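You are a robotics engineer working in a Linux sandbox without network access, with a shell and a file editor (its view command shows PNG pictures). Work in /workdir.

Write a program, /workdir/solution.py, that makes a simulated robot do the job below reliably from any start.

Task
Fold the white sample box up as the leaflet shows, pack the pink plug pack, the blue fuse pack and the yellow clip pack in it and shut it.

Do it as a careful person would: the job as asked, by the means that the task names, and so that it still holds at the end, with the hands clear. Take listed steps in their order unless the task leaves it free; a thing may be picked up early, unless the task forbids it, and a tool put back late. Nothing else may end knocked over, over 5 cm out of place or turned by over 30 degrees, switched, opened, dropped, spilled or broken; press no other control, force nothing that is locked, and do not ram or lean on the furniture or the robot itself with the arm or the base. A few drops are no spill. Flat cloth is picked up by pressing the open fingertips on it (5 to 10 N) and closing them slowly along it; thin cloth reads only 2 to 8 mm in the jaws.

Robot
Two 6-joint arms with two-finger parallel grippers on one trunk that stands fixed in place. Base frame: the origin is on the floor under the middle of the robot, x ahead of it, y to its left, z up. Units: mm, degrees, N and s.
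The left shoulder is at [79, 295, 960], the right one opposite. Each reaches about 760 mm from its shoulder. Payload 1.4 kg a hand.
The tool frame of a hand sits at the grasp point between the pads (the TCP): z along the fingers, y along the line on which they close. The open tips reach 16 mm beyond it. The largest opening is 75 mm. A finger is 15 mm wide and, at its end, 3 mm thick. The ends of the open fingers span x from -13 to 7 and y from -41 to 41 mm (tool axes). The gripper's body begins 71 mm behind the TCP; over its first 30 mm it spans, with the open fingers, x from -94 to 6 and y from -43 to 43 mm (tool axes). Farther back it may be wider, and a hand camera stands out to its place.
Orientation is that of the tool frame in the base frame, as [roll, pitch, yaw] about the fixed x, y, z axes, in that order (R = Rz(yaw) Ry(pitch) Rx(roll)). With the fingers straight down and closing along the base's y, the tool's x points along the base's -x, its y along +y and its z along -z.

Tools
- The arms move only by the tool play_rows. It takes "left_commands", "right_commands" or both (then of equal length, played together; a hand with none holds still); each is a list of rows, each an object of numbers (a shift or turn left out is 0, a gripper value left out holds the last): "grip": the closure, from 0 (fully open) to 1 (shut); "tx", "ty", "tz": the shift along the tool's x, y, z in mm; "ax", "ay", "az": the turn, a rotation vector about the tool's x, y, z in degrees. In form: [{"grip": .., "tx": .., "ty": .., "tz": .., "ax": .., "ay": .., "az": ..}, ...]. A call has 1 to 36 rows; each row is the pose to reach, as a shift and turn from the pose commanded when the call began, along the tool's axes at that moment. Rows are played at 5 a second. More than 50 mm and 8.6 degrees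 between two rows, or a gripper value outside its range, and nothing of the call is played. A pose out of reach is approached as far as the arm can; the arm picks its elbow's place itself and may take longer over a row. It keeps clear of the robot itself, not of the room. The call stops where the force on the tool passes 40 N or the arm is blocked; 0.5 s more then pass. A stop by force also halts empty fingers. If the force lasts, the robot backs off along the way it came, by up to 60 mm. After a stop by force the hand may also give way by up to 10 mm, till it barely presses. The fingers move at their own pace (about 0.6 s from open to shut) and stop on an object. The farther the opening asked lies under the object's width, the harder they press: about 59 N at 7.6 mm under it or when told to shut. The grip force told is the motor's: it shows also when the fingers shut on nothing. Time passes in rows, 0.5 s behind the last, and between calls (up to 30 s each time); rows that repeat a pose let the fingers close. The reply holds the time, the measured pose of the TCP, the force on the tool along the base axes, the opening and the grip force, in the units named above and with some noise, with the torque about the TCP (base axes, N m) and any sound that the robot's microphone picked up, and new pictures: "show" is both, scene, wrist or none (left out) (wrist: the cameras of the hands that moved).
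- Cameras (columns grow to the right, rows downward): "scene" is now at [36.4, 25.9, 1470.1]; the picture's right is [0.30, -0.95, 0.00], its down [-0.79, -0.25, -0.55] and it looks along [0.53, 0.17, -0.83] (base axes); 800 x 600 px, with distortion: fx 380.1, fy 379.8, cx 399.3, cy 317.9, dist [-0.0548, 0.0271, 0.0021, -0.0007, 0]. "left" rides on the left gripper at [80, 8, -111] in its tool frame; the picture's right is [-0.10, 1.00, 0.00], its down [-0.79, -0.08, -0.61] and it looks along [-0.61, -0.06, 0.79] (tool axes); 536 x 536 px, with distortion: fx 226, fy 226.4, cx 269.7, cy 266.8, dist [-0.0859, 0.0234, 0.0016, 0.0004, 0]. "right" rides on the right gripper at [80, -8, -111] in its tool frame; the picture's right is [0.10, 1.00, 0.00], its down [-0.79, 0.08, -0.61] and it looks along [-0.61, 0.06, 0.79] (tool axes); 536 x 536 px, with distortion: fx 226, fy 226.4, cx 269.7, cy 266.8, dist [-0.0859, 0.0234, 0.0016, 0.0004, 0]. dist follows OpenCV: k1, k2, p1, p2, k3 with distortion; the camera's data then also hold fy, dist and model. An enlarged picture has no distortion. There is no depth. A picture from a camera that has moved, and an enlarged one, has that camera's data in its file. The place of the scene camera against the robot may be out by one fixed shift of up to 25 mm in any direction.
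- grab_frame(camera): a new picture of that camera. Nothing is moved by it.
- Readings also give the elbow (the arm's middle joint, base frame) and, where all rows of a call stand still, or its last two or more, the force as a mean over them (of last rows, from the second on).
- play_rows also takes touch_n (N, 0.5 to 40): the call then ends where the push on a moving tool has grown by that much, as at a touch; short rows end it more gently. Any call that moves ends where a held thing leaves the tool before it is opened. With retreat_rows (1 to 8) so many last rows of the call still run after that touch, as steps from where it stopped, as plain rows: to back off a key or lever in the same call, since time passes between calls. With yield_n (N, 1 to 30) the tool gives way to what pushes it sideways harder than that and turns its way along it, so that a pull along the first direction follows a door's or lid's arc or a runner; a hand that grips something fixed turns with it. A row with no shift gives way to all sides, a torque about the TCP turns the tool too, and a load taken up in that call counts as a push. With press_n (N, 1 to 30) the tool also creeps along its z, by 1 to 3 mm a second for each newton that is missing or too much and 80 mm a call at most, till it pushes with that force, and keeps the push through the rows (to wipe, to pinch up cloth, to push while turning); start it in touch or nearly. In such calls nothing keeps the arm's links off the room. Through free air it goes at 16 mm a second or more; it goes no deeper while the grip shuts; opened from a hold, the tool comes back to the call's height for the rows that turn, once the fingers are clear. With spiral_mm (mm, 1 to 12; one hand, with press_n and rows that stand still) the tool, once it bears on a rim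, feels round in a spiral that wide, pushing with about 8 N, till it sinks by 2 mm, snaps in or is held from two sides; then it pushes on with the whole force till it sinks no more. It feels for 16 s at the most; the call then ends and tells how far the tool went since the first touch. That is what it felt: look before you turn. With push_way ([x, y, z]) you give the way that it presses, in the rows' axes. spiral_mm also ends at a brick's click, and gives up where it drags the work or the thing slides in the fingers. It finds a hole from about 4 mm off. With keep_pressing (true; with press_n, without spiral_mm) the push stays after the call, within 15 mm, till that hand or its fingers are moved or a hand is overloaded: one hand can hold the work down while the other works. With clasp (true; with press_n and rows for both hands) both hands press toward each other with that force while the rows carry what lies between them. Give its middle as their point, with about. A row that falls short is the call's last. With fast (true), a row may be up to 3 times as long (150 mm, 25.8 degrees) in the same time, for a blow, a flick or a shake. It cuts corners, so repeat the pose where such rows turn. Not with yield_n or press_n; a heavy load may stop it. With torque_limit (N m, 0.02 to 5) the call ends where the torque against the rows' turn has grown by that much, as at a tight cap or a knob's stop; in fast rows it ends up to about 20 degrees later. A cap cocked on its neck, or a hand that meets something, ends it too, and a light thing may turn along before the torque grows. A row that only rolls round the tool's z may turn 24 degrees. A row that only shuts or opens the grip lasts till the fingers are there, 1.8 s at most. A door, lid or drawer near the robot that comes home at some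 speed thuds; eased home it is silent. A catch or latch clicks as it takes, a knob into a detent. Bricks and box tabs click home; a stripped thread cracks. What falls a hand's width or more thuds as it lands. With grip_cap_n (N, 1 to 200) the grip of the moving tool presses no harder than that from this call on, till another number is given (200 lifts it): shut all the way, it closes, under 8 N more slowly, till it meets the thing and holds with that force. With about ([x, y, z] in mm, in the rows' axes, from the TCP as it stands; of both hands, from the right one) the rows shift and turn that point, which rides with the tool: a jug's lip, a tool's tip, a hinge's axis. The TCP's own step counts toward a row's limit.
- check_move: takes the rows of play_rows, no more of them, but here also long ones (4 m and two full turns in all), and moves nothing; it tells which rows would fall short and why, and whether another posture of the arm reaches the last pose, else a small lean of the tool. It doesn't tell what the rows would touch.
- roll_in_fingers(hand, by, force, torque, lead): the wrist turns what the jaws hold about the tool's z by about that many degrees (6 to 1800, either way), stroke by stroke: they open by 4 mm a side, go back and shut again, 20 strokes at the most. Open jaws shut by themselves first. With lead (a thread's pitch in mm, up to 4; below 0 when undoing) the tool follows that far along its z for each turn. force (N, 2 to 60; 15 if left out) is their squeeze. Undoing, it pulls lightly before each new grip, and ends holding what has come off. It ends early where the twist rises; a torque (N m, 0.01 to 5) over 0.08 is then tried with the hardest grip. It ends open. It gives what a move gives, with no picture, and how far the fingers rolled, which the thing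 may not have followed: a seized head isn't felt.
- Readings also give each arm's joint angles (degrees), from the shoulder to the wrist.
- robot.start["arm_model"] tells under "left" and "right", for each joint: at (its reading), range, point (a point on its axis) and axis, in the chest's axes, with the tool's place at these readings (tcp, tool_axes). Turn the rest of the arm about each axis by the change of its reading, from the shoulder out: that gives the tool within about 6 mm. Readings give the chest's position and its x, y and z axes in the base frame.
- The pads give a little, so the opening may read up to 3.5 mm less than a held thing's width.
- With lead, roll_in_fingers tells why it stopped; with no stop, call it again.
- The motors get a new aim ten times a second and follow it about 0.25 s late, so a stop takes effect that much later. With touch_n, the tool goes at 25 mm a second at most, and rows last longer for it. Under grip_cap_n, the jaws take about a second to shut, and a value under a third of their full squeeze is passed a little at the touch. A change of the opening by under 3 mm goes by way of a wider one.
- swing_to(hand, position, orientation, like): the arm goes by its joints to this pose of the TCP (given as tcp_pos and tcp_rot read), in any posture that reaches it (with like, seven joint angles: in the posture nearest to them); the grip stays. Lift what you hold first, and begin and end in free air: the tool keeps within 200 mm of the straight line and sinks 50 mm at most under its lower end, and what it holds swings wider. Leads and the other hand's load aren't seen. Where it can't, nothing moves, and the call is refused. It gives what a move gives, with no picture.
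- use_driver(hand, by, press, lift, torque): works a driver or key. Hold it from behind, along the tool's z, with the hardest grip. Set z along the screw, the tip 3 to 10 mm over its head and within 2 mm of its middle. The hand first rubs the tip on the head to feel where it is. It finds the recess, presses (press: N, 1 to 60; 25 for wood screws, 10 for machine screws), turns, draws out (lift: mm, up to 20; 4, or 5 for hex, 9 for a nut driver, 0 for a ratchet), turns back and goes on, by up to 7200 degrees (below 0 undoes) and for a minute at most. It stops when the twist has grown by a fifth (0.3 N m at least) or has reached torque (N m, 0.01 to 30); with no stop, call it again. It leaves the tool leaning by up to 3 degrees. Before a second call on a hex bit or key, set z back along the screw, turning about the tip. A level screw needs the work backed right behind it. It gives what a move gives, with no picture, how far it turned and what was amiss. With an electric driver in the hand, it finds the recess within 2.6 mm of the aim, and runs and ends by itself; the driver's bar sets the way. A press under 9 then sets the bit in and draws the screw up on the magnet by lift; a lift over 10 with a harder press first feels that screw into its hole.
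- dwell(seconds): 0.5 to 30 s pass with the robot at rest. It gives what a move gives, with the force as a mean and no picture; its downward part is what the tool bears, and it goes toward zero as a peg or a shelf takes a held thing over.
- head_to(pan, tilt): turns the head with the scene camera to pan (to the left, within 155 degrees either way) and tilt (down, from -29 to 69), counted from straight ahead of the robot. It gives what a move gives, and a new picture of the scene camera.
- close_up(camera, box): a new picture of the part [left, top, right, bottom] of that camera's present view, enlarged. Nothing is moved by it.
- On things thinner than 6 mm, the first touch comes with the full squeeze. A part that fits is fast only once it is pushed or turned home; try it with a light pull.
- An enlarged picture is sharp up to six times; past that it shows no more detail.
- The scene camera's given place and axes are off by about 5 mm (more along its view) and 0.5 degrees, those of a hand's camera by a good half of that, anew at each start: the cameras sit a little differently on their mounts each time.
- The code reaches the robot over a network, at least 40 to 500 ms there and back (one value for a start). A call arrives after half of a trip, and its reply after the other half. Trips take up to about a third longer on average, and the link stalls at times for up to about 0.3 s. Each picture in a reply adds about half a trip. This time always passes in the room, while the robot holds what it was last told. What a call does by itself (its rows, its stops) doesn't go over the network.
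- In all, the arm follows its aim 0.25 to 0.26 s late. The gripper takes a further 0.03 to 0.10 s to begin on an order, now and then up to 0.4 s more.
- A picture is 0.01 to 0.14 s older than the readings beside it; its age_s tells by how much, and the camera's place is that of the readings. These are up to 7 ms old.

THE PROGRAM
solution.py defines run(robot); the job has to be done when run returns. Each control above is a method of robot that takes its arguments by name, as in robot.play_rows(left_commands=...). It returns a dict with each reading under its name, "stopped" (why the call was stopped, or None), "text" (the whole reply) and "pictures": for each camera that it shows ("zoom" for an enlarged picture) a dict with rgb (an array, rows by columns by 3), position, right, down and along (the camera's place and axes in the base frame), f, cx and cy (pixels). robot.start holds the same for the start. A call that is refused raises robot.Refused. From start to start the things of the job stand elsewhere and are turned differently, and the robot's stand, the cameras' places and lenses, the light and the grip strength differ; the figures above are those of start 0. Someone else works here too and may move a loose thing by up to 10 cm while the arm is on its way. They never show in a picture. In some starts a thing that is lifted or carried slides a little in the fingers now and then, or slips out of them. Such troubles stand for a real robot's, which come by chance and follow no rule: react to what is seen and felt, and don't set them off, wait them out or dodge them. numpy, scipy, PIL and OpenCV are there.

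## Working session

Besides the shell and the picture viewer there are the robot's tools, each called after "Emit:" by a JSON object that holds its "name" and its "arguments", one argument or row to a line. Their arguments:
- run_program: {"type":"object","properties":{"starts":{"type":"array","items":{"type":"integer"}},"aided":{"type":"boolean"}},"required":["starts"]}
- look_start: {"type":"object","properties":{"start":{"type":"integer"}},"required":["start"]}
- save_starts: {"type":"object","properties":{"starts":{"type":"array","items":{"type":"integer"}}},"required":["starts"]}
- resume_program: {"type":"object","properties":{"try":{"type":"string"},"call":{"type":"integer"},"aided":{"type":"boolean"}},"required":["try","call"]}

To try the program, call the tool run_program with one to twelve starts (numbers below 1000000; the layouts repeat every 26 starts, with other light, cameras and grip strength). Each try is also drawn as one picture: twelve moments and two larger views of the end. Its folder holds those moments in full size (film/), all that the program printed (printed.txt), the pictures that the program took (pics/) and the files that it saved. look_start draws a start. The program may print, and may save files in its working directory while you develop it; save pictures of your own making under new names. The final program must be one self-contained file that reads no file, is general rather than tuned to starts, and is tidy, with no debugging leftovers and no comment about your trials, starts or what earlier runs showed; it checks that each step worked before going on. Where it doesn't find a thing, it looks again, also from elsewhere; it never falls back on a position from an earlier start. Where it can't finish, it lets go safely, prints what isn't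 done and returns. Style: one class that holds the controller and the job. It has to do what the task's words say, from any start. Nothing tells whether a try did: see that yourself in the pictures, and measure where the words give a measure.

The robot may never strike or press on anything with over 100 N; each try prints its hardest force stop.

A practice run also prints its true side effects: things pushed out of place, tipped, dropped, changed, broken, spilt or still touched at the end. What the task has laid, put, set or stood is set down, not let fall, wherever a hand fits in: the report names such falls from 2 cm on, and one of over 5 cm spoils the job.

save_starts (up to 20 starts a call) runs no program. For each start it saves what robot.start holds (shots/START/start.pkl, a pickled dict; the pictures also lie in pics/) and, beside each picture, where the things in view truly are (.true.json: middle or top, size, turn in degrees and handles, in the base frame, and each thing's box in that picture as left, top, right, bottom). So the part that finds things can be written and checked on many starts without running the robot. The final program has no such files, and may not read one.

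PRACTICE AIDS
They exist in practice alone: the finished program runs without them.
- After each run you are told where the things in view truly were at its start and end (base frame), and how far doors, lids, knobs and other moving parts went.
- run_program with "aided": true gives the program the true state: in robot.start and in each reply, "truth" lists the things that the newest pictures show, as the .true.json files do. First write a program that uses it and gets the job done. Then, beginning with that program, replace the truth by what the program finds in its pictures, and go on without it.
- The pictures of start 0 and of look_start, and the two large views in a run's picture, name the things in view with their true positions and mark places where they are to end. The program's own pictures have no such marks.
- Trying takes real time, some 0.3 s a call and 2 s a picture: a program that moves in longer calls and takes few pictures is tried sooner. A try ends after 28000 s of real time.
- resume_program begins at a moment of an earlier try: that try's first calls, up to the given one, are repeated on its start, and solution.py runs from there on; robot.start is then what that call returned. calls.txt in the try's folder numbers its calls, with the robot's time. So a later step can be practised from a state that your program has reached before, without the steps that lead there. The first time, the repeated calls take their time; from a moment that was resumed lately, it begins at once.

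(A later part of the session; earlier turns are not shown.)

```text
truly, parts that move: white sample box left side turns from 90 (shut) to 0 (open) degrees: -0 at the start, -0 to 134.8 on the way, 86.4 at the end; white sample box left front ear turns from 90 (shut) to 0 (open) degrees: -0 at the start, -1.4 to 143.3 on the way, 89.5 at the end; white sample box left back ear turns from 90 (shut) to 0 (open) degrees: 0 at the start, -1.4 to 156.9 on the way, 92.3 at the end; white sample box front wall turns from 90 (shut) to 0 (open) degrees: -0 at the start, -0.1 to 91 on the way, 89.6 at the end; white sample box wall top turns from 90 (shut) to 0 (open) degrees: -0 at the start, -0 to 57.1 on the way, 39.3 at the end; white sample box inner wall turns from 90 (shut) to 0 (open) degrees: 0 at the start, 0 to 127.8 on the way, 116.8 at the end; white sample box back wall turns from 90 (shut) to 0 (open) degrees: -0 at the start, -0.4 to 1.9 on the way, 1.9 at the end; white sample box left lid wing turns from 90 (shut) to 0 (open) degrees: 0 at the start, 0 to 0.2 on the way, 0.2 at the end
Broke an attempt off: the left hand was stopped
Parking again: the right hand was stopped
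Stopped: the box was lost from sight. Not done: locking the front wall, folding the lid's wings and flap, packing, shutting the box.

start 7: the program ran to its end; ended at 1102 s after 511 calls; force stops 0; side effects: none; picture: runs/072_start7/film.png
truly, at the start (base frame, mm): white sample box middle [458.0, 43.0, 751.0], turned -5.0 degrees; pink plug pack middle [357.0, -225.0, 759.0], turned -95.0 degrees; white sample box inside top [458.0, 44.0, 753.0], turned -5.0 degrees; blue fuse pack middle [452.0, -289.0, 759.0], turned 8.0 degrees; yellow clip pack middle [484.0, -187.0, 759.0], turned -68.0 degrees; blue trial plug middle [405.0, -365.0, 794.0], turned -90.0 degrees; white sample box left side middle [365.0, 50.0, 751.0], turned to -0.0 degrees (shut 90.0, open 0.0); white sample box left front ear middle [358.0, -35.0, 751.0], turned to -0.0 degrees (shut 90.0, open 0.0); red trial plug middle [405.0, -430.0, 794.0], turned -90.0 degrees; white sample box left back ear middle [372.0, 133.0, 751.0], turned to 0.0 degrees (shut 90.0, open 0.0); white sample box inner wall middle [447.0, -90.0, 751.0], turned to 0.0 degrees (shut 90.0, open 0.0); white twin adaptor middle [507.0, -400.0, 786.0], turned -90.0 degrees; white sample box front wall middle [451.0, -40.0, 751.0], turned to -0.0 degrees (shut 90.0, open 0.0); white sample box wall top middle [449.0, -65.0, 751.0], turned to -0.0 degrees (shut 90.0, open 0.0); white sample box back wall middle [465.0, 126.0, 751.0], turned to -0.0 degrees (shut 90.0, open 0.0); white sample box left lid wing middle [389.0, 213.0, 751.0], turned to 0.0 degrees (shut 90.0, open 0.0)
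truly, at the end (base frame, mm): white sample box middle [463.0, 38.0, 752.0], turned -1.0 degrees; pink plug pack middle [357.0, -225.0, 759.0], turned -95.0 degrees; white sample box inside top [463.0, 40.0, 753.0], turned -1.0 degrees; blue fuse pack middle [452.0, -289.0, 759.0], turned 8.0 degrees; yellow clip pack middle [484.0, -187.0, 759.0], turned -68.0 degrees; red trial plug middle [405.0, -430.0, 794.0], turned -90.0 degrees; blue trial plug middle [405.0, -365.0, 794.0], turned -90.0 degrees; orange pilot light middle [390.0, -590.0, 789.0], turned -90.0 degrees; white twin adaptor middle [507.0, -400.0, 786.0], turned -90.0 degrees; white sample box left lid wing middle [399.0, 203.0, 767.0], turned to 89.8 degrees (shut 90.0, open 0.0); pin fit test work board middle [460.0, -590.0, 765.0], turned -90.0 degrees; white sample box lid flap middle [467.0, 273.0, 752.0], turned to 0.3 degrees (shut 90.0, open 0.0); pin fit tester middle [508.0, -590.0, 780.0], turned -90.0 degrees; white sample box lid middle [466.0, 199.0, 751.0], turned to 0.1 degrees (shut 90.0, open 0.0); white sample box left back ear middle [414.0, 95.0, 776.0], turned to 94.6 degrees (shut 90.0, open 0.0)
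truly, parts that move: white sample box left side turns from 90 (shut) to 0 (open) degrees: -0 at the start, -0 to 133 on the way, 81.9 at the end; white sample box left front ear turns from 90 (shut) to 0 (open) degrees: -0 at the start, -0 to 142.6 on the way, 84.1 at the end; white sample box left back ear turns from 90 (shut) to 0 (open) degrees: 0 at the start, 0 to 160.5 on the way, 94.6 at the end; white sample box inner wall turns from 90 (shut) to 0 (open) degrees: 0 at the start, 0 to 107.8 on the way, 59.7 at the end; white sample box front wall turns from 90 (shut) to 0 (open) degrees: -0 at the start, -0.1 to 91.8 on the way, 89.3 at the end; white sample box wall top turns from 90 (shut) to 0 (open) degrees: -0 at the start, -0 to 93.1 on the way, 70.7 at the end; white sample box back wall turns from 90 (shut) to 0 (open) degrees: -0 at the start, -0.9 to 2.6 on the way, -0.1 at the end; white sample box left lid wing turns from 90 (shut) to 0 (open) degrees: 0 at the start, 0 to 89.8 on the way, 89.8 at the end
Broke an attempt off: the right hand was stopped
Broke an attempt off: the right hand was stopped
Stopped: the box was lost from sight. Not done: folding the lid's wings and flap, packing, shutting the box.

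start 8: the program ran to its end; ended at 735 s after 320 calls; force stops 1, the hardest at 40 N; side effects: sample box front is still touched; sample box inner is still touched; sample box left dust is still touched; picture: runs/072_start8/film.png
truly, at the start (base frame, mm): white sample box middle [410.0, 37.0, 751.0], turned -18.0 degrees; pink plug pack middle [364.0, -270.0, 759.0], turned -65.0 degrees; white sample box inside top [410.0, 39.0, 753.0], turned -18.0 degrees; blue fuse pack middle [294.0, -146.0, 759.0], turned 89.0 degrees; yellow clip pack middle [444.0, -239.0, 759.0], turned -104.0 degrees; blue trial plug middle [355.0, -365.0, 794.0], turned -90.0 degrees; white sample box left side middle [321.0, 66.0, 751.0], turned to -0.0 degrees (shut 90.0, open 0.0); white sample box left front ear middle [295.0, -16.0, 751.0], turned to -0.0 degrees (shut 90.0, open 0.0); white sample box left back ear middle [346.0, 144.0, 751.0], turned to 0.0 degrees (shut 90.0, open 0.0); white sample box front wall middle [385.0, -42.0, 751.0], turned to -0.0 degrees (shut 90.0, open 0.0); white sample box wall top middle [377.0, -66.0, 751.0], turned to -0.0 degrees (shut 90.0, open 0.0); red trial plug middle [355.0, -430.0, 794.0], turned -90.0 degrees; white sample box inner wall middle [370.0, -89.0, 751.0], turned to 0.0 degrees (shut 90.0, open 0.0); white sample box back wall middle [435.0, 117.0, 751.0], turned to -0.0 degrees (shut 90.0, open 0.0); white twin adaptor middle [457.0, -400.0, 786.0], turned -90.0 degrees; white sample box left lid wing middle [381.0, 219.0, 751.0], turned to 0.0 degrees (shut 90.0, open 0.0)
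truly, at the end (base frame, mm): white sample box middle [222.0, -388.0, 955.0], turned 5.0 degrees; pink plug pack middle [364.0, -270.0, 759.0], turned -65.0 degrees; white sample box inside top [222.0, -386.0, 955.0], turned 5.0 degrees; blue fuse pack middle [294.0, -146.0, 759.0], turned 89.0 degrees; yellow clip pack middle [444.0, -239.0, 759.0], turned -104.0 degrees; white sample box front wall middle [238.0, -436.0, 995.0], turned to 90.5 degrees (shut 90.0, open 0.0); white sample box inner wall middle [237.0, -423.0, 998.0], turned to 125.5 degrees (shut 90.0, open 0.0); white sample box wall top middle [243.0, -425.0, 1016.0], turned to 33.9 degrees (shut 90.0, open 0.0); white sample box right front ear middle [281.0, -429.0, 983.0], turned to 89.9 degrees (shut 90.0, open 0.0); white sample box left front ear middle [194.0, -437.0, 1008.0], turned to 89.9 degrees (shut 90.0, open 0.0); white sample box right side middle [296.0, -373.0, 954.0], turned to 87.1 degrees (shut 90.0, open 0.0); white sample box left side middle [157.0, -386.0, 994.0], turned to 87.1 degrees (shut 90.0, open 0.0); white sample box left back ear middle [170.0, -331.0, 968.0], turned to 93.8 degrees (shut 90.0, open 0.0); white sample box right back ear middle [262.0, -320.0, 940.0], turned to 85.0 degrees (shut 90.0, open 0.0); white sample box back wall middle [206.0, -311.0, 926.0], turned to 0.2 degrees (shut 90.0, open 0.0); white sample box lid middle [192.0, -239.0, 899.0], turned to 0.7 degrees (shut 90.0, open 0.0)
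truly, parts that move: white sample box left side turns from 90 (shut) to 0 (open) degrees: -0 at the start, -0 to 135.7 on the way, 87.1 at the end; white sample box left front ear turns from 90 (shut) to 0 (open) degrees: -0 at the start, -2.9 to 139.9 on the way, 89.9 at the end; white sample box left back ear turns from 90 (shut) to 0 (open) degrees: 0 at the start, -2.9 to 159.2 on the way, 93.8 at the end; white sample box front wall turns from 90 (shut) to 0 (open) degrees: -0 at the start, -0 to 90.8 on the way, 90.5 at the end; white sample box wall top turns from 90 (shut) to 0 (open) degrees: -0 at the start, -0 to 35.7 on the way, 33.9 at the end; white sample box inner wall turns from 90 (shut) to 0 (open) degrees: 0 at the start, 0 to 126 on the way, 125.5 at the end; white sample box back wall turns from 90 (shut) to 0 (open) degrees: -0 at the start, -0.2 to 2.1 on the way, 0.2 at the end; white sample box left lid wing turns from 90 (shut) to 0 (open) degrees: 0 at the start, 0 to 0 on the way, 0 at the end
Broke an attempt off: the left hand was stopped
Broke an attempt off: the left hand was stopped
Stopped: the box was lost from sight. Not done: locking the front wall, folding the lid's wings and flap, packing, shutting the box.

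start 9: the program ran to its end; ended at 377 s after 131 calls; force stops 1, the hardest at 40 N; side effects: none; picture: runs/072_start9/film.png
truly, at the start (base frame, mm): white sample box middle [549.0, 150.0, 751.0], turned 26.0 degrees; pink plug pack middle [502.0, -50.0, 759.0], turned -83.0 degrees; white sample box inside top [548.0, 151.0, 753.0], turned 26.0 degrees; blue fuse pack middle [547.0, -133.0, 759.0], turned -83.0 degrees; yellow clip pack middle [610.0, -67.0, 759.0], turned -86.0 degrees; white sample box left back ear middle [429.0, 184.0, 751.0], turned to 0.0 degrees (shut 90.0, open 0.0); white sample box left lid wing middle [403.0, 261.0, 751.0], turned to 0.0 degrees (shut 90.0, open 0.0); white sample box left side middle [465.0, 109.0, 751.0], turned to -0.0 degrees (shut 90.0, open 0.0); orange pilot light middle [490.0, -440.0, 789.0], turned -90.0 degrees; white sample box left front ear middle [502.0, 33.0, 751.0], turned to -0.0 degrees (shut 90.0, open 0.0); white sample box back wall middle [513.0, 225.0, 751.0], turned to -0.0 degrees (shut 90.0, open 0.0); white sample box lid middle [478.0, 295.0, 751.0], turned to -0.0 degrees (shut 90.0, open 0.0); red trial plug middle [505.0, -280.0, 794.0], turned -90.0 degrees; white sample box lid flap middle [446.0, 361.0, 751.0], turned to 0.0 degrees (shut 90.0, open 0.0); white sample box front wall middle [585.0, 75.0, 751.0], turned to -0.0 degrees (shut 90.0, open 0.0); pin fit test work board middle [560.0, -440.0, 765.0], turned -90.0 degrees
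truly, at the end (base frame, mm): white sample box middle [538.0, 146.0, 751.0], turned 25.0 degrees; pink plug pack middle [502.0, -50.0, 759.0], turned -83.0 degrees; white sample box inside top [538.0, 148.0, 753.0], turned 25.0 degrees; blue fuse pack middle [547.0, -133.0, 759.0], turned -83.0 degrees; yellow clip pack middle [610.0, -67.0, 759.0], turned -86.0 degrees; orange pilot light middle [490.0, -440.0, 789.0], turned -90.0 degrees; white sample box lid flap middle [438.0, 358.0, 752.0], turned to 0.0 degrees (shut 90.0, open 0.0); white sample box left lid wing middle [393.0, 259.0, 752.0], turned to -0.0 degrees (shut 90.0, open 0.0); red trial plug middle [505.0, -280.0, 794.0], turned -90.0 degrees; white sample box lid middle [469.0, 292.0, 752.0], turned to -0.2 degrees (shut 90.0, open 0.0); white sample box left back ear middle [435.0, 189.0, 773.0], turned to -0.9 degrees (shut 90.0, open 0.0); blue trial plug middle [505.0, -215.0, 794.0], turned -90.0 degrees; pin fit test work board middle [560.0, -440.0, 765.0], turned -90.0 degrees; white sample box right lid wing middle [543.0, 330.0, 752.0], turned to 0.0 degrees (shut 90.0, open 0.0); white sample box back wall middle [503.0, 221.0, 752.0], turned to 0.2 degrees (shut 90.0, open 0.0); pin fit tester middle [608.0, -440.0, 780.0], turned -90.0 degrees
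truly, parts that move: white sample box left back ear turns from 90 (shut) to 0 (open) degrees: 0 at the start, -6.5 to 0.3 on the way, -0.9 at the end; white sample box left lid wing turns from 90 (shut) to 0 (open) degrees: 0 at the start, 0 to 0 on the way, -0 at the end; white sample box left side turns from 90 (shut) to 0 (open) degrees: -0 at the start, -0 to 137.6 on the way, 81 at the end; white sample box left front ear turns from 90 (shut) to 0 (open) degrees: -0 at the start, -6.5 to 0.1 on the way, -0.9 at the end; white sample box back wall turns from 90 (shut) to 0 (open) degrees: -0 at the start, -0 to 0.3 on the way, 0.2 at the end; white sample box lid turns from 90 (shut) to 0 (open) degrees: -0 at the start, -0.2 to -0 on the way, -0.2 at the end; white sample box lid flap turns from 90 (shut) to 0 (open) degrees: 0 at the start, 0 to 0 on the way, 0 at the end; white sample box front wall turns from 90 (shut) to 0 (open) degrees: -0 at the start, -0 to 0.2 on the way, 0.2 at the end
Broke an attempt off: the left hand was stopped
Stopped: the box's near side would not fold up. Not done: folding the sides up, folding the ears in, locking the front wall, folding the lid's wings and flap, packing, shutting the box.

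start 10: the program ran to its end; ended at 732 s after 311 calls; force stops 0; side effects: none; picture: runs/072_start10/film.png
truly, at the start (base frame, mm): white sample box middle [374.0, 131.0, 751.0], turned -8.0 degrees; pink plug pack middle [344.0, -105.0, 759.0], turned 23.0 degrees; white sample box inside top [374.0, 133.0, 753.0], turned -8.0 degrees; blue fuse pack middle [415.0, -102.0, 759.0], turned -88.0 degrees; yellow clip pack middle [480.0, -74.0, 759.0], turned -93.0 degrees; blue trial plug middle [355.0, -215.0, 794.0], turned -90.0 degrees; red trial plug middle [355.0, -280.0, 794.0], turned -90.0 degrees; white sample box left front ear middle [271.0, 59.0, 751.0], turned to -0.0 degrees (shut 90.0, open 0.0); white sample box left side middle [282.0, 143.0, 751.0], turned to -0.0 degrees (shut 90.0, open 0.0); white twin adaptor middle [457.0, -250.0, 786.0], turned -90.0 degrees; white sample box front wall middle [363.0, 49.0, 751.0], turned to -0.0 degrees (shut 90.0, open 0.0); white sample box wall top middle [360.0, 24.0, 751.0], turned to -0.0 degrees (shut 90.0, open 0.0); white sample box inner wall middle [357.0, 0.0, 751.0], turned to 0.0 degrees (shut 90.0, open 0.0); white sample box left back ear middle [293.0, 225.0, 751.0], turned to 0.0 degrees (shut 90.0, open 0.0); white sample box back wall middle [385.0, 214.0, 751.0], turned to -0.0 degrees (shut 90.0, open 0.0); white sample box right front ear middle [455.0, 34.0, 751.0], turned to -0.0 degrees (shut 90.0, open 0.0)
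truly, at the end (base frame, mm): white sample box middle [377.0, -186.0, 817.0], turned 9.0 degrees; white sample box inside top [377.0, -184.0, 818.0], turned 9.0 degrees; yellow clip pack middle [480.0, -74.0, 759.0], turned -93.0 degrees; orange pilot light middle [340.0, -440.0, 789.0], turned -90.0 degrees; white sample box left front ear middle [346.0, -245.0, 868.0], turned to 81.0 degrees (shut 90.0, open 0.0); white sample box wall top middle [401.0, -259.0, 874.0], turned to 26.0 degrees (shut 90.0, open 0.0); red trial plug middle [355.0, -280.0, 794.0], turned -90.0 degrees; white sample box inner wall middle [400.0, -238.0, 882.0], turned to 73.4 degrees (shut 90.0, open 0.0); white sample box front wall middle [395.0, -252.0, 852.0], turned to 52.4 degrees (shut 90.0, open 0.0); white sample box left side middle [307.0, -192.0, 853.0], turned to 78.4 degrees (shut 90.0, open 0.0); pin fit test work board middle [410.0, -440.0, 765.0], turned -90.0 degrees; blue trial plug middle [354.0, -215.0, 794.0], turned -90.0 degrees; pin fit tester middle [458.0, -440.0, 780.0], turned -90.0 degrees; white sample box right front ear middle [440.0, -227.0, 845.0], turned to 87.4 degrees (shut 90.0, open 0.0); white sample box left back ear middle [319.0, -134.0, 838.0], turned to 95.1 degrees (shut 90.0, open 0.0); white twin adaptor middle [457.0, -250.0, 786.0], turned -90.0 degrees
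truly, parts that move: white sample box left front ear turns from 90 (shut) to 0 (open) degrees: -0 at the start, -0 to 139.1 on the way, 81 at the end; white sample box left side turns from 90 (shut) to 0 (open) degrees: -0 at the start, -0 to 131.8 on the way, 78.4 at the end; white sample box front wall turns from 90 (shut) to 0 (open) degrees: -0 at the start, -0.8 to 90.8 on the way, 52.4 at the end; white sample box wall top turns from 90 (shut) to 0 (open) degrees: -0 at the start, -0 to 55.8 on the way, 26 at the end; white sample box inner wall turns from 90 (shut) to 0 (open) degrees: 0 at the start, 0 to 124.8 on the way, 73.4 at the end; white sample box left back ear turns from 90 (shut) to 0 (open) degrees: 0 at the start, 0 to 161.6 on the way, 95.1 at the end; white sample box back wall turns from 90 (shut) to 0 (open) degrees: -0 at the start, -0.2 to 1.1 on the way, 1.1 at the end; white sample box right front ear turns from 90 (shut) to 0 (open) degrees: -0 at the start, -4 to 147.7 on the way, 87.4 at the end
Broke an attempt off: the left hand was stopped
Stopped: the box was lost from sight. Not done: locking the front wall, folding the lid's wings and flap, packing, shutting the box.

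start 11: the program ran to its end; ended at 731 s after 298 calls; force stops 0; side effects: none; picture: runs/072_start11/film.png
truly, at the start (base frame, mm): white sample box middle [404.0, 164.0, 751.0], turned 11.0 degrees; pink plug pack middle [315.0, -57.0, 759.0], turned -41.0 degrees; white sample box inside top [404.0, 166.0, 753.0], turned 11.0 degrees; blue fuse pack middle [354.0, -150.0, 759.0], turned 176.0 degrees; yellow clip pack middle [400.0, -82.0, 759.0], turned -77.0 degrees; blue trial plug middle [355.0, -215.0, 794.0], turned -90.0 degrees; white sample box left side middle [312.0, 146.0, 751.0], turned to -0.0 degrees (shut 90.0, open 0.0); red trial plug middle [355.0, -280.0, 794.0], turned -90.0 degrees; white sample box left back ear middle [297.0, 227.0, 751.0], turned to 0.0 degrees (shut 90.0, open 0.0); white sample box left front ear middle [329.0, 62.0, 751.0], turned to -0.0 degrees (shut 90.0, open 0.0); white sample box back wall middle [388.0, 246.0, 751.0], turned to -0.0 degrees (shut 90.0, open 0.0); white twin adaptor middle [457.0, -250.0, 786.0], turned -90.0 degrees; white sample box left lid wing middle [291.0, 309.0, 751.0], turned to 0.0 degrees (shut 90.0, open 0.0); white sample box front wall middle [420.0, 82.0, 751.0], turned to -0.0 degrees (shut 90.0, open 0.0); white sample box wall top middle [425.0, 58.0, 751.0], turned to -0.0 degrees (shut 90.0, open 0.0); white sample box lid middle [373.0, 322.0, 751.0], turned to -0.0 degrees (shut 90.0, open 0.0)
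truly, at the end (base frame, mm): white sample box middle [-98.0, -551.0, 54.0], turned 114.0 degrees; pink plug pack middle [315.0, -58.0, 759.0], turned -41.0 degrees; white sample box inside top [-97.0, -550.0, 52.0], turned 114.0 degrees; blue fuse pack middle [354.0, -150.0, 759.0], turned 176.0 degrees; yellow clip pack middle [400.0, -82.0, 759.0], turned -77.0 degrees; orange pilot light middle [340.0, -440.0, 789.0], turned -90.0 degrees; red trial plug middle [356.0, -280.0, 794.0], turned -90.0 degrees; pin fit test work board middle [410.0, -440.0, 765.0], turned -90.0 degrees; pin fit tester middle [458.0, -440.0, 780.0], turned -90.0 degrees; blue trial plug middle [356.0, -215.0, 794.0], turned -91.0 degrees; white twin adaptor middle [457.0, -250.0, 786.0], turned -90.0 degrees
truly, parts that move: white sample box left side turns from 90 (shut) to 0 (open) degrees: -0 at the start, -0 to 132.9 on the way, 86.1 at the end; white sample box left back ear turns from 90 (shut) to 0 (open) degrees: 0 at the start, 0 to 158.4 on the way, 93.7 at the end; white sample box left front ear turns from 90 (shut) to 0 (open) degrees: -0 at the start, -0 to 141.1 on the way, 89.2 at the end; white sample box back wall turns from 90 (shut) to 0 (open) degrees: -0 at the start, -0.3 to 1.2 on the way, 1.2 at the end; white sample box left lid wing turns from 90 (shut) to 0 (open) degrees: 0 at the start, 0 to 0 on the way, 0 at the end; white sample box front wall turns from 90 (shut) to 0 (open) degrees: -0 at the start, -0 to 90.7 on the way, 87.3 at the end; white sample box wall top turns from 90 (shut) to 0 (open) degrees: -0 at the start, -0 to 55.4 on the way, 36.1 at the end; white sample box lid turns from 90 (shut) to 0 (open) degrees: -0 at the start, -0.2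 to 1.1 on the way, 1.1 at the end
Broke an attempt off: the left hand was stopped
Stopped: the box was lost from sight. Not done: locking the front wall, folding the lid's wings and flap, packing, shutting the box.

start 12: the program ran to its end; ended at 605 s after 211 calls; force stops 0; side effects: none; picture: runs/072_start12/film.png
truly, at the start (base frame, mm): white sample box middle [499.0, 137.0, 751.0], turned 1.0 degrees; pink plug pack middle [416.0, -23.0, 759.0], turned -77.0 degrees; white sample box inside top [499.0, 139.0, 753.0], turned 1.0 degrees; blue fuse pack middle [489.0, -88.0, 759.0], turned 92.0 degrees; yellow clip pack middle [420.0, -135.0, 759.0], turned 91.0 degrees; blue trial plug middle [455.0, -215.0, 794.0], turned -90.0 degrees; red trial plug middle [455.0, -280.0, 794.0], turned -90.0 degrees; white sample box left side middle [406.0, 136.0, 751.0], turned to -0.0 degrees (shut 90.0, open 0.0); white sample box left back ear middle [405.0, 218.0, 751.0], turned to 0.0 degrees (shut 90.0, open 0.0); white sample box left front ear middle [407.0, 51.0, 751.0], turned to -0.0 degrees (shut 90.0, open 0.0); white sample box left lid wing middle [414.0, 300.0, 751.0], turned to 0.0 degrees (shut 90.0, open 0.0); white twin adaptor middle [557.0, -250.0, 786.0], turned -90.0 degrees; white sample box inner wall middle [501.0, 5.0, 751.0], turned to 0.0 degrees (shut 90.0, open 0.0); white sample box back wall middle [498.0, 221.0, 751.0], turned to -0.0 degrees (shut 90.0, open 0.0); white sample box front wall middle [500.0, 54.0, 751.0], turned to -0.0 degrees (shut 90.0, open 0.0); white sample box wall top middle [501.0, 29.0, 751.0], turned to -0.0 degrees (shut 90.0, open 0.0)
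truly, at the end (base frame, mm): white sample box middle [458.0, 153.0, 751.0], turned 18.0 degrees; pink plug pack middle [416.0, -23.0, 759.0], turned -77.0 degrees; white sample box inside top [458.0, 154.0, 753.0], turned 18.0 degrees; blue fuse pack middle [489.0, -88.0, 759.0], turned 92.0 degrees; yellow clip pack middle [420.0, -135.0, 759.0], turned 91.0 degrees; white sample box lid flap middle [384.0, 375.0, 752.0], turned to 0.0 degrees (shut 90.0, open 0.0); orange pilot light middle [440.0, -440.0, 789.0], turned -90.0 degrees; white sample box left lid wing middle [328.0, 282.0, 752.0], turned to 0.0 degrees (shut 90.0, open 0.0); white sample box lid middle [407.0, 306.0, 752.0], turned to -0.0 degrees (shut 90.0, open 0.0); red trial plug middle [455.0, -280.0, 794.0], turned -90.0 degrees; white sample box left back ear middle [359.0, 207.0, 772.0], turned to -0.1 degrees (shut 90.0, open 0.0); white sample box right lid wing middle [485.0, 334.0, 752.0], turned to 0.1 degrees (shut 90.0, open 0.0); white sample box back wall middle [432.0, 232.0, 752.0], turned to 0.0 degrees (shut 90.0, open 0.0); blue trial plug middle [455.0, -215.0, 794.0], turned -90.0 degrees; pin fit test work board middle [510.0, -440.0, 765.0], turned -90.0 degrees; white sample box right back ear middle [507.0, 256.0, 772.0], turned to 0.9 degrees (shut 90.0, open 0.0)
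truly, parts that move: white sample box left side turns from 90 (shut) to 0 (open) degrees: -0 at the start, -0 to 132.2 on the way, 76.2 at the end; white sample box left back ear turns from 90 (shut) to 0 (open) degrees: 0 at the start, -0.1 to 0.1 on the way, -0.1 at the end; white sample box left front ear turns from 90 (shut) to 0 (open) degrees: -0 at the start, -0.3 to -0 on the way, -0.3 at the end; white sample box left lid wing turns from 90 (shut) to 0 (open) degrees: 0 at the start, 0 to 0 on the way, 0 at the end; white sample box inner wall turns from 90 (shut) to 0 (open) degrees: 0 at the start, 0 to 0 on the way, -0 at the end; white sample box back wall turns from 90 (shut) to 0 (open) degrees: -0 at the start, -0.1 to 0.3 on the way, 0 at the end; white sample box front wall turns from 90 (shut) to 0 (open) degrees: -0 at the start, -0 to 0.6 on the way, 0.1 at the end; white sample box wall top turns from 90 (shut) to 0 (open) degrees: -0 at the start, -0.1 to -0 on the way, -0.1 at the end
Stopped: the box's far side would not fold up. Not done: folding the sides up, folding the ears in, locking the front wall, folding the lid's wings and flap, packing, shutting the box.
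```

```bash
cd /workdir; ls; ls runs | tail -20; wc -l src/*; for s in 0 1 3 4; do head -2 runs/072_start$s/log.txt; ls -la runs/072_start$s | head -20; done
```

```text
a_.py
b
ba.pkl
ba.py
ba2.py
build.py
cal2.py
core.py
dev.py
dry.py
ed.py
exp
k.py
kin.py
lg
log.txt
mont.py
off.py
pics
pl.py
rect.py
replay.py
runs
shots
solution.py
src
src_ctx6
src_ctx7
src_ctx9
st.py
start0
stiff.py
top.py
vt.py
vt2.py
vt3.py
wm
070_start5
070_start7
071_start0
071_start1
071_start10
071_start3
071_start5
071_start7
072_start0
072_start1
072_start10
072_start11
072_start12
072_start3
072_start4
072_start5
072_start6
072_start7
072_start8
072_start9
   259 src/00_head.py
   165 src/10_arm.py
   127 src/15_room.py
   267 src/20_see.py
   161 src/25_look.py
    71 src/30_hold.py
    82 src/35_shift.py
   120 src/40_fold.py
    90 src/45_ears.py
    86 src/50_front.py
   199 src/60_packs.py
    41 src/70_lid.py
    42 src/80_job.py
   133 src/90_dev.py
  1843 total
1 swing_to 1.4 [([2.2, -1.2, -0.1], 74.9), ([-0.9, -0.7, 0.1], 74.9)] [] 
2 swing_to 2.6 [([1.6, 1.1, -0.5], 74.9), ([0.7, -1.0, 1.3], 74.9)] [] 
total 6628
drwxr-xr-x  4 agent agent    4096 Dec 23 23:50 .
drwxr-xr-x 92 agent agent    4096 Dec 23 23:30 ..
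-rw-r--r--  1 agent agent    6529 Jan  1  1970 calls.txt
drwxr-xr-x  2 agent agent    4096 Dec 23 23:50 film
-rw-r--r--  1 agent agent 1586925 Jan  1  1970 film.png
-rw-r--r--  1 agent agent   24536 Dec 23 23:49 log.txt
-rw-r--r--  1 agent agent  556259 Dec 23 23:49 looks.pkl
drwxr-xr-x  2 agent agent   12288 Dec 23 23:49 pics
-rw-r--r--  1 agent agent     133 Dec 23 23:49 printed.txt
-rw-r--r--  1 agent agent  108571 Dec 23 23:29 solution.py
-rw-r--r--  1 agent agent 4460957 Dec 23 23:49 states.pkl
1 swing_to 1.6 [([-0.8, 0.0, 0.0], 75.0), ([-0.3, 0.2, 0.4], 75.0)] [] 
2 swing_to 3.2 [([1.1, 0.7, 1.1], 75.0), ([0.2, 0.6, 0.5], 75.0)] [] 
total 10060
drwxr-xr-x  4 agent agent    4096 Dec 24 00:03 .
drwxr-xr-x 92 agent agent    4096 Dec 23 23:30 ..
-rw-r--r--  1 agent agent   11549 Jan  1  1970 calls.txt
drwxr-xr-x  2 agent agent    4096 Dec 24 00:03 film
-rw-r--r--  1 agent agent 1591703 Jan  1  1970 film.png
-rw-r--r--  1 agent agent   45446 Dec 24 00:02 log.txt
-rw-r--r--  1 agent agent  855533 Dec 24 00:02 looks.pkl
drwxr-xr-x  2 agent agent   20480 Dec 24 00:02 pics
-rw-r--r--  1 agent agent     144 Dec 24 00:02 printed.txt
-rw-r--r--  1 agent agent  108571 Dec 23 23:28 solution.py
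-rw-r--r--  1 agent agent 7630047 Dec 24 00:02 states.pkl
1 swing_to 1.7 [([1.8, 0.5, 1.2], 75.0), ([0.3, -0.3, 0.1], 75.0)] [] 
2 swing_to 3.5 [([0.9, 0.2, 1.2], 75.0), ([1.1, -0.2, 0.4], 75.0)] [] 
total 4656
drwxr-xr-x  4 agent agent    4096 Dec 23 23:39 .
drwxr-xr-x 92 agent agent    4096 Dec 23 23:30 ..
-rw-r--r--  1 agent agent    3364 Jan  1  1970 calls.txt
drwxr-xr-x  2 agent agent    4096 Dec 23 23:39 film
-rw-r--r--  1 agent agent 1658676 Jan  1  1970 film.png
-rw-r--r--  1 agent agent   12179 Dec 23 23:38 log.txt
-rw-r--r--  1 agent agent  455071 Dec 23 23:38 looks.pkl
drwxr-xr-x  2 agent agent    4096 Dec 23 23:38 pics
-rw-r--r--  1 agent agent     185 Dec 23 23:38 printed.txt
-rw-r--r--  1 agent agent  108571 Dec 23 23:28 solution.py
-rw-r--r--  1 agent agent 2500086 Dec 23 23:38 states.pkl
1 swing_to 1.5 [([0.6, 1.4, 0.8], 75.0), ([0.0, 0.8, 0.0], 75.0)] [] 
2 swing_to 3.4 [([0.5, -0.9, -0.5], 75.0), ([1.1, 0.1, 0.4], 75.0)] [] 
total 4792
drwxr-xr-x  4 agent agent    4096 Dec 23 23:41 .
drwxr-xr-x 92 agent agent    4096 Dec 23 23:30 ..
-rw-r--r--  1 agent agent    3627 Jan  1  1970 calls.txt
drwxr-xr-x  2 agent agent    4096 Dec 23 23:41 film
-rw-r--r--  1 agent agent 1589286 Jan  1  1970 film.png
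-rw-r--r--  1 agent agent   13051 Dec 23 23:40 log.txt
-rw-r--r--  1 agent agent  477936 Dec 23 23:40 looks.pkl
drwxr-xr-x  2 agent agent    4096 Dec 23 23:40 pics
-rw-r--r--  1 agent agent     185 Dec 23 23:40 printed.txt
-rw-r--r--  1 agent agent  108571 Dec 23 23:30 solution.py
-rw-r--r--  1 agent agent 2680895 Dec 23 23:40 states.pkl
```

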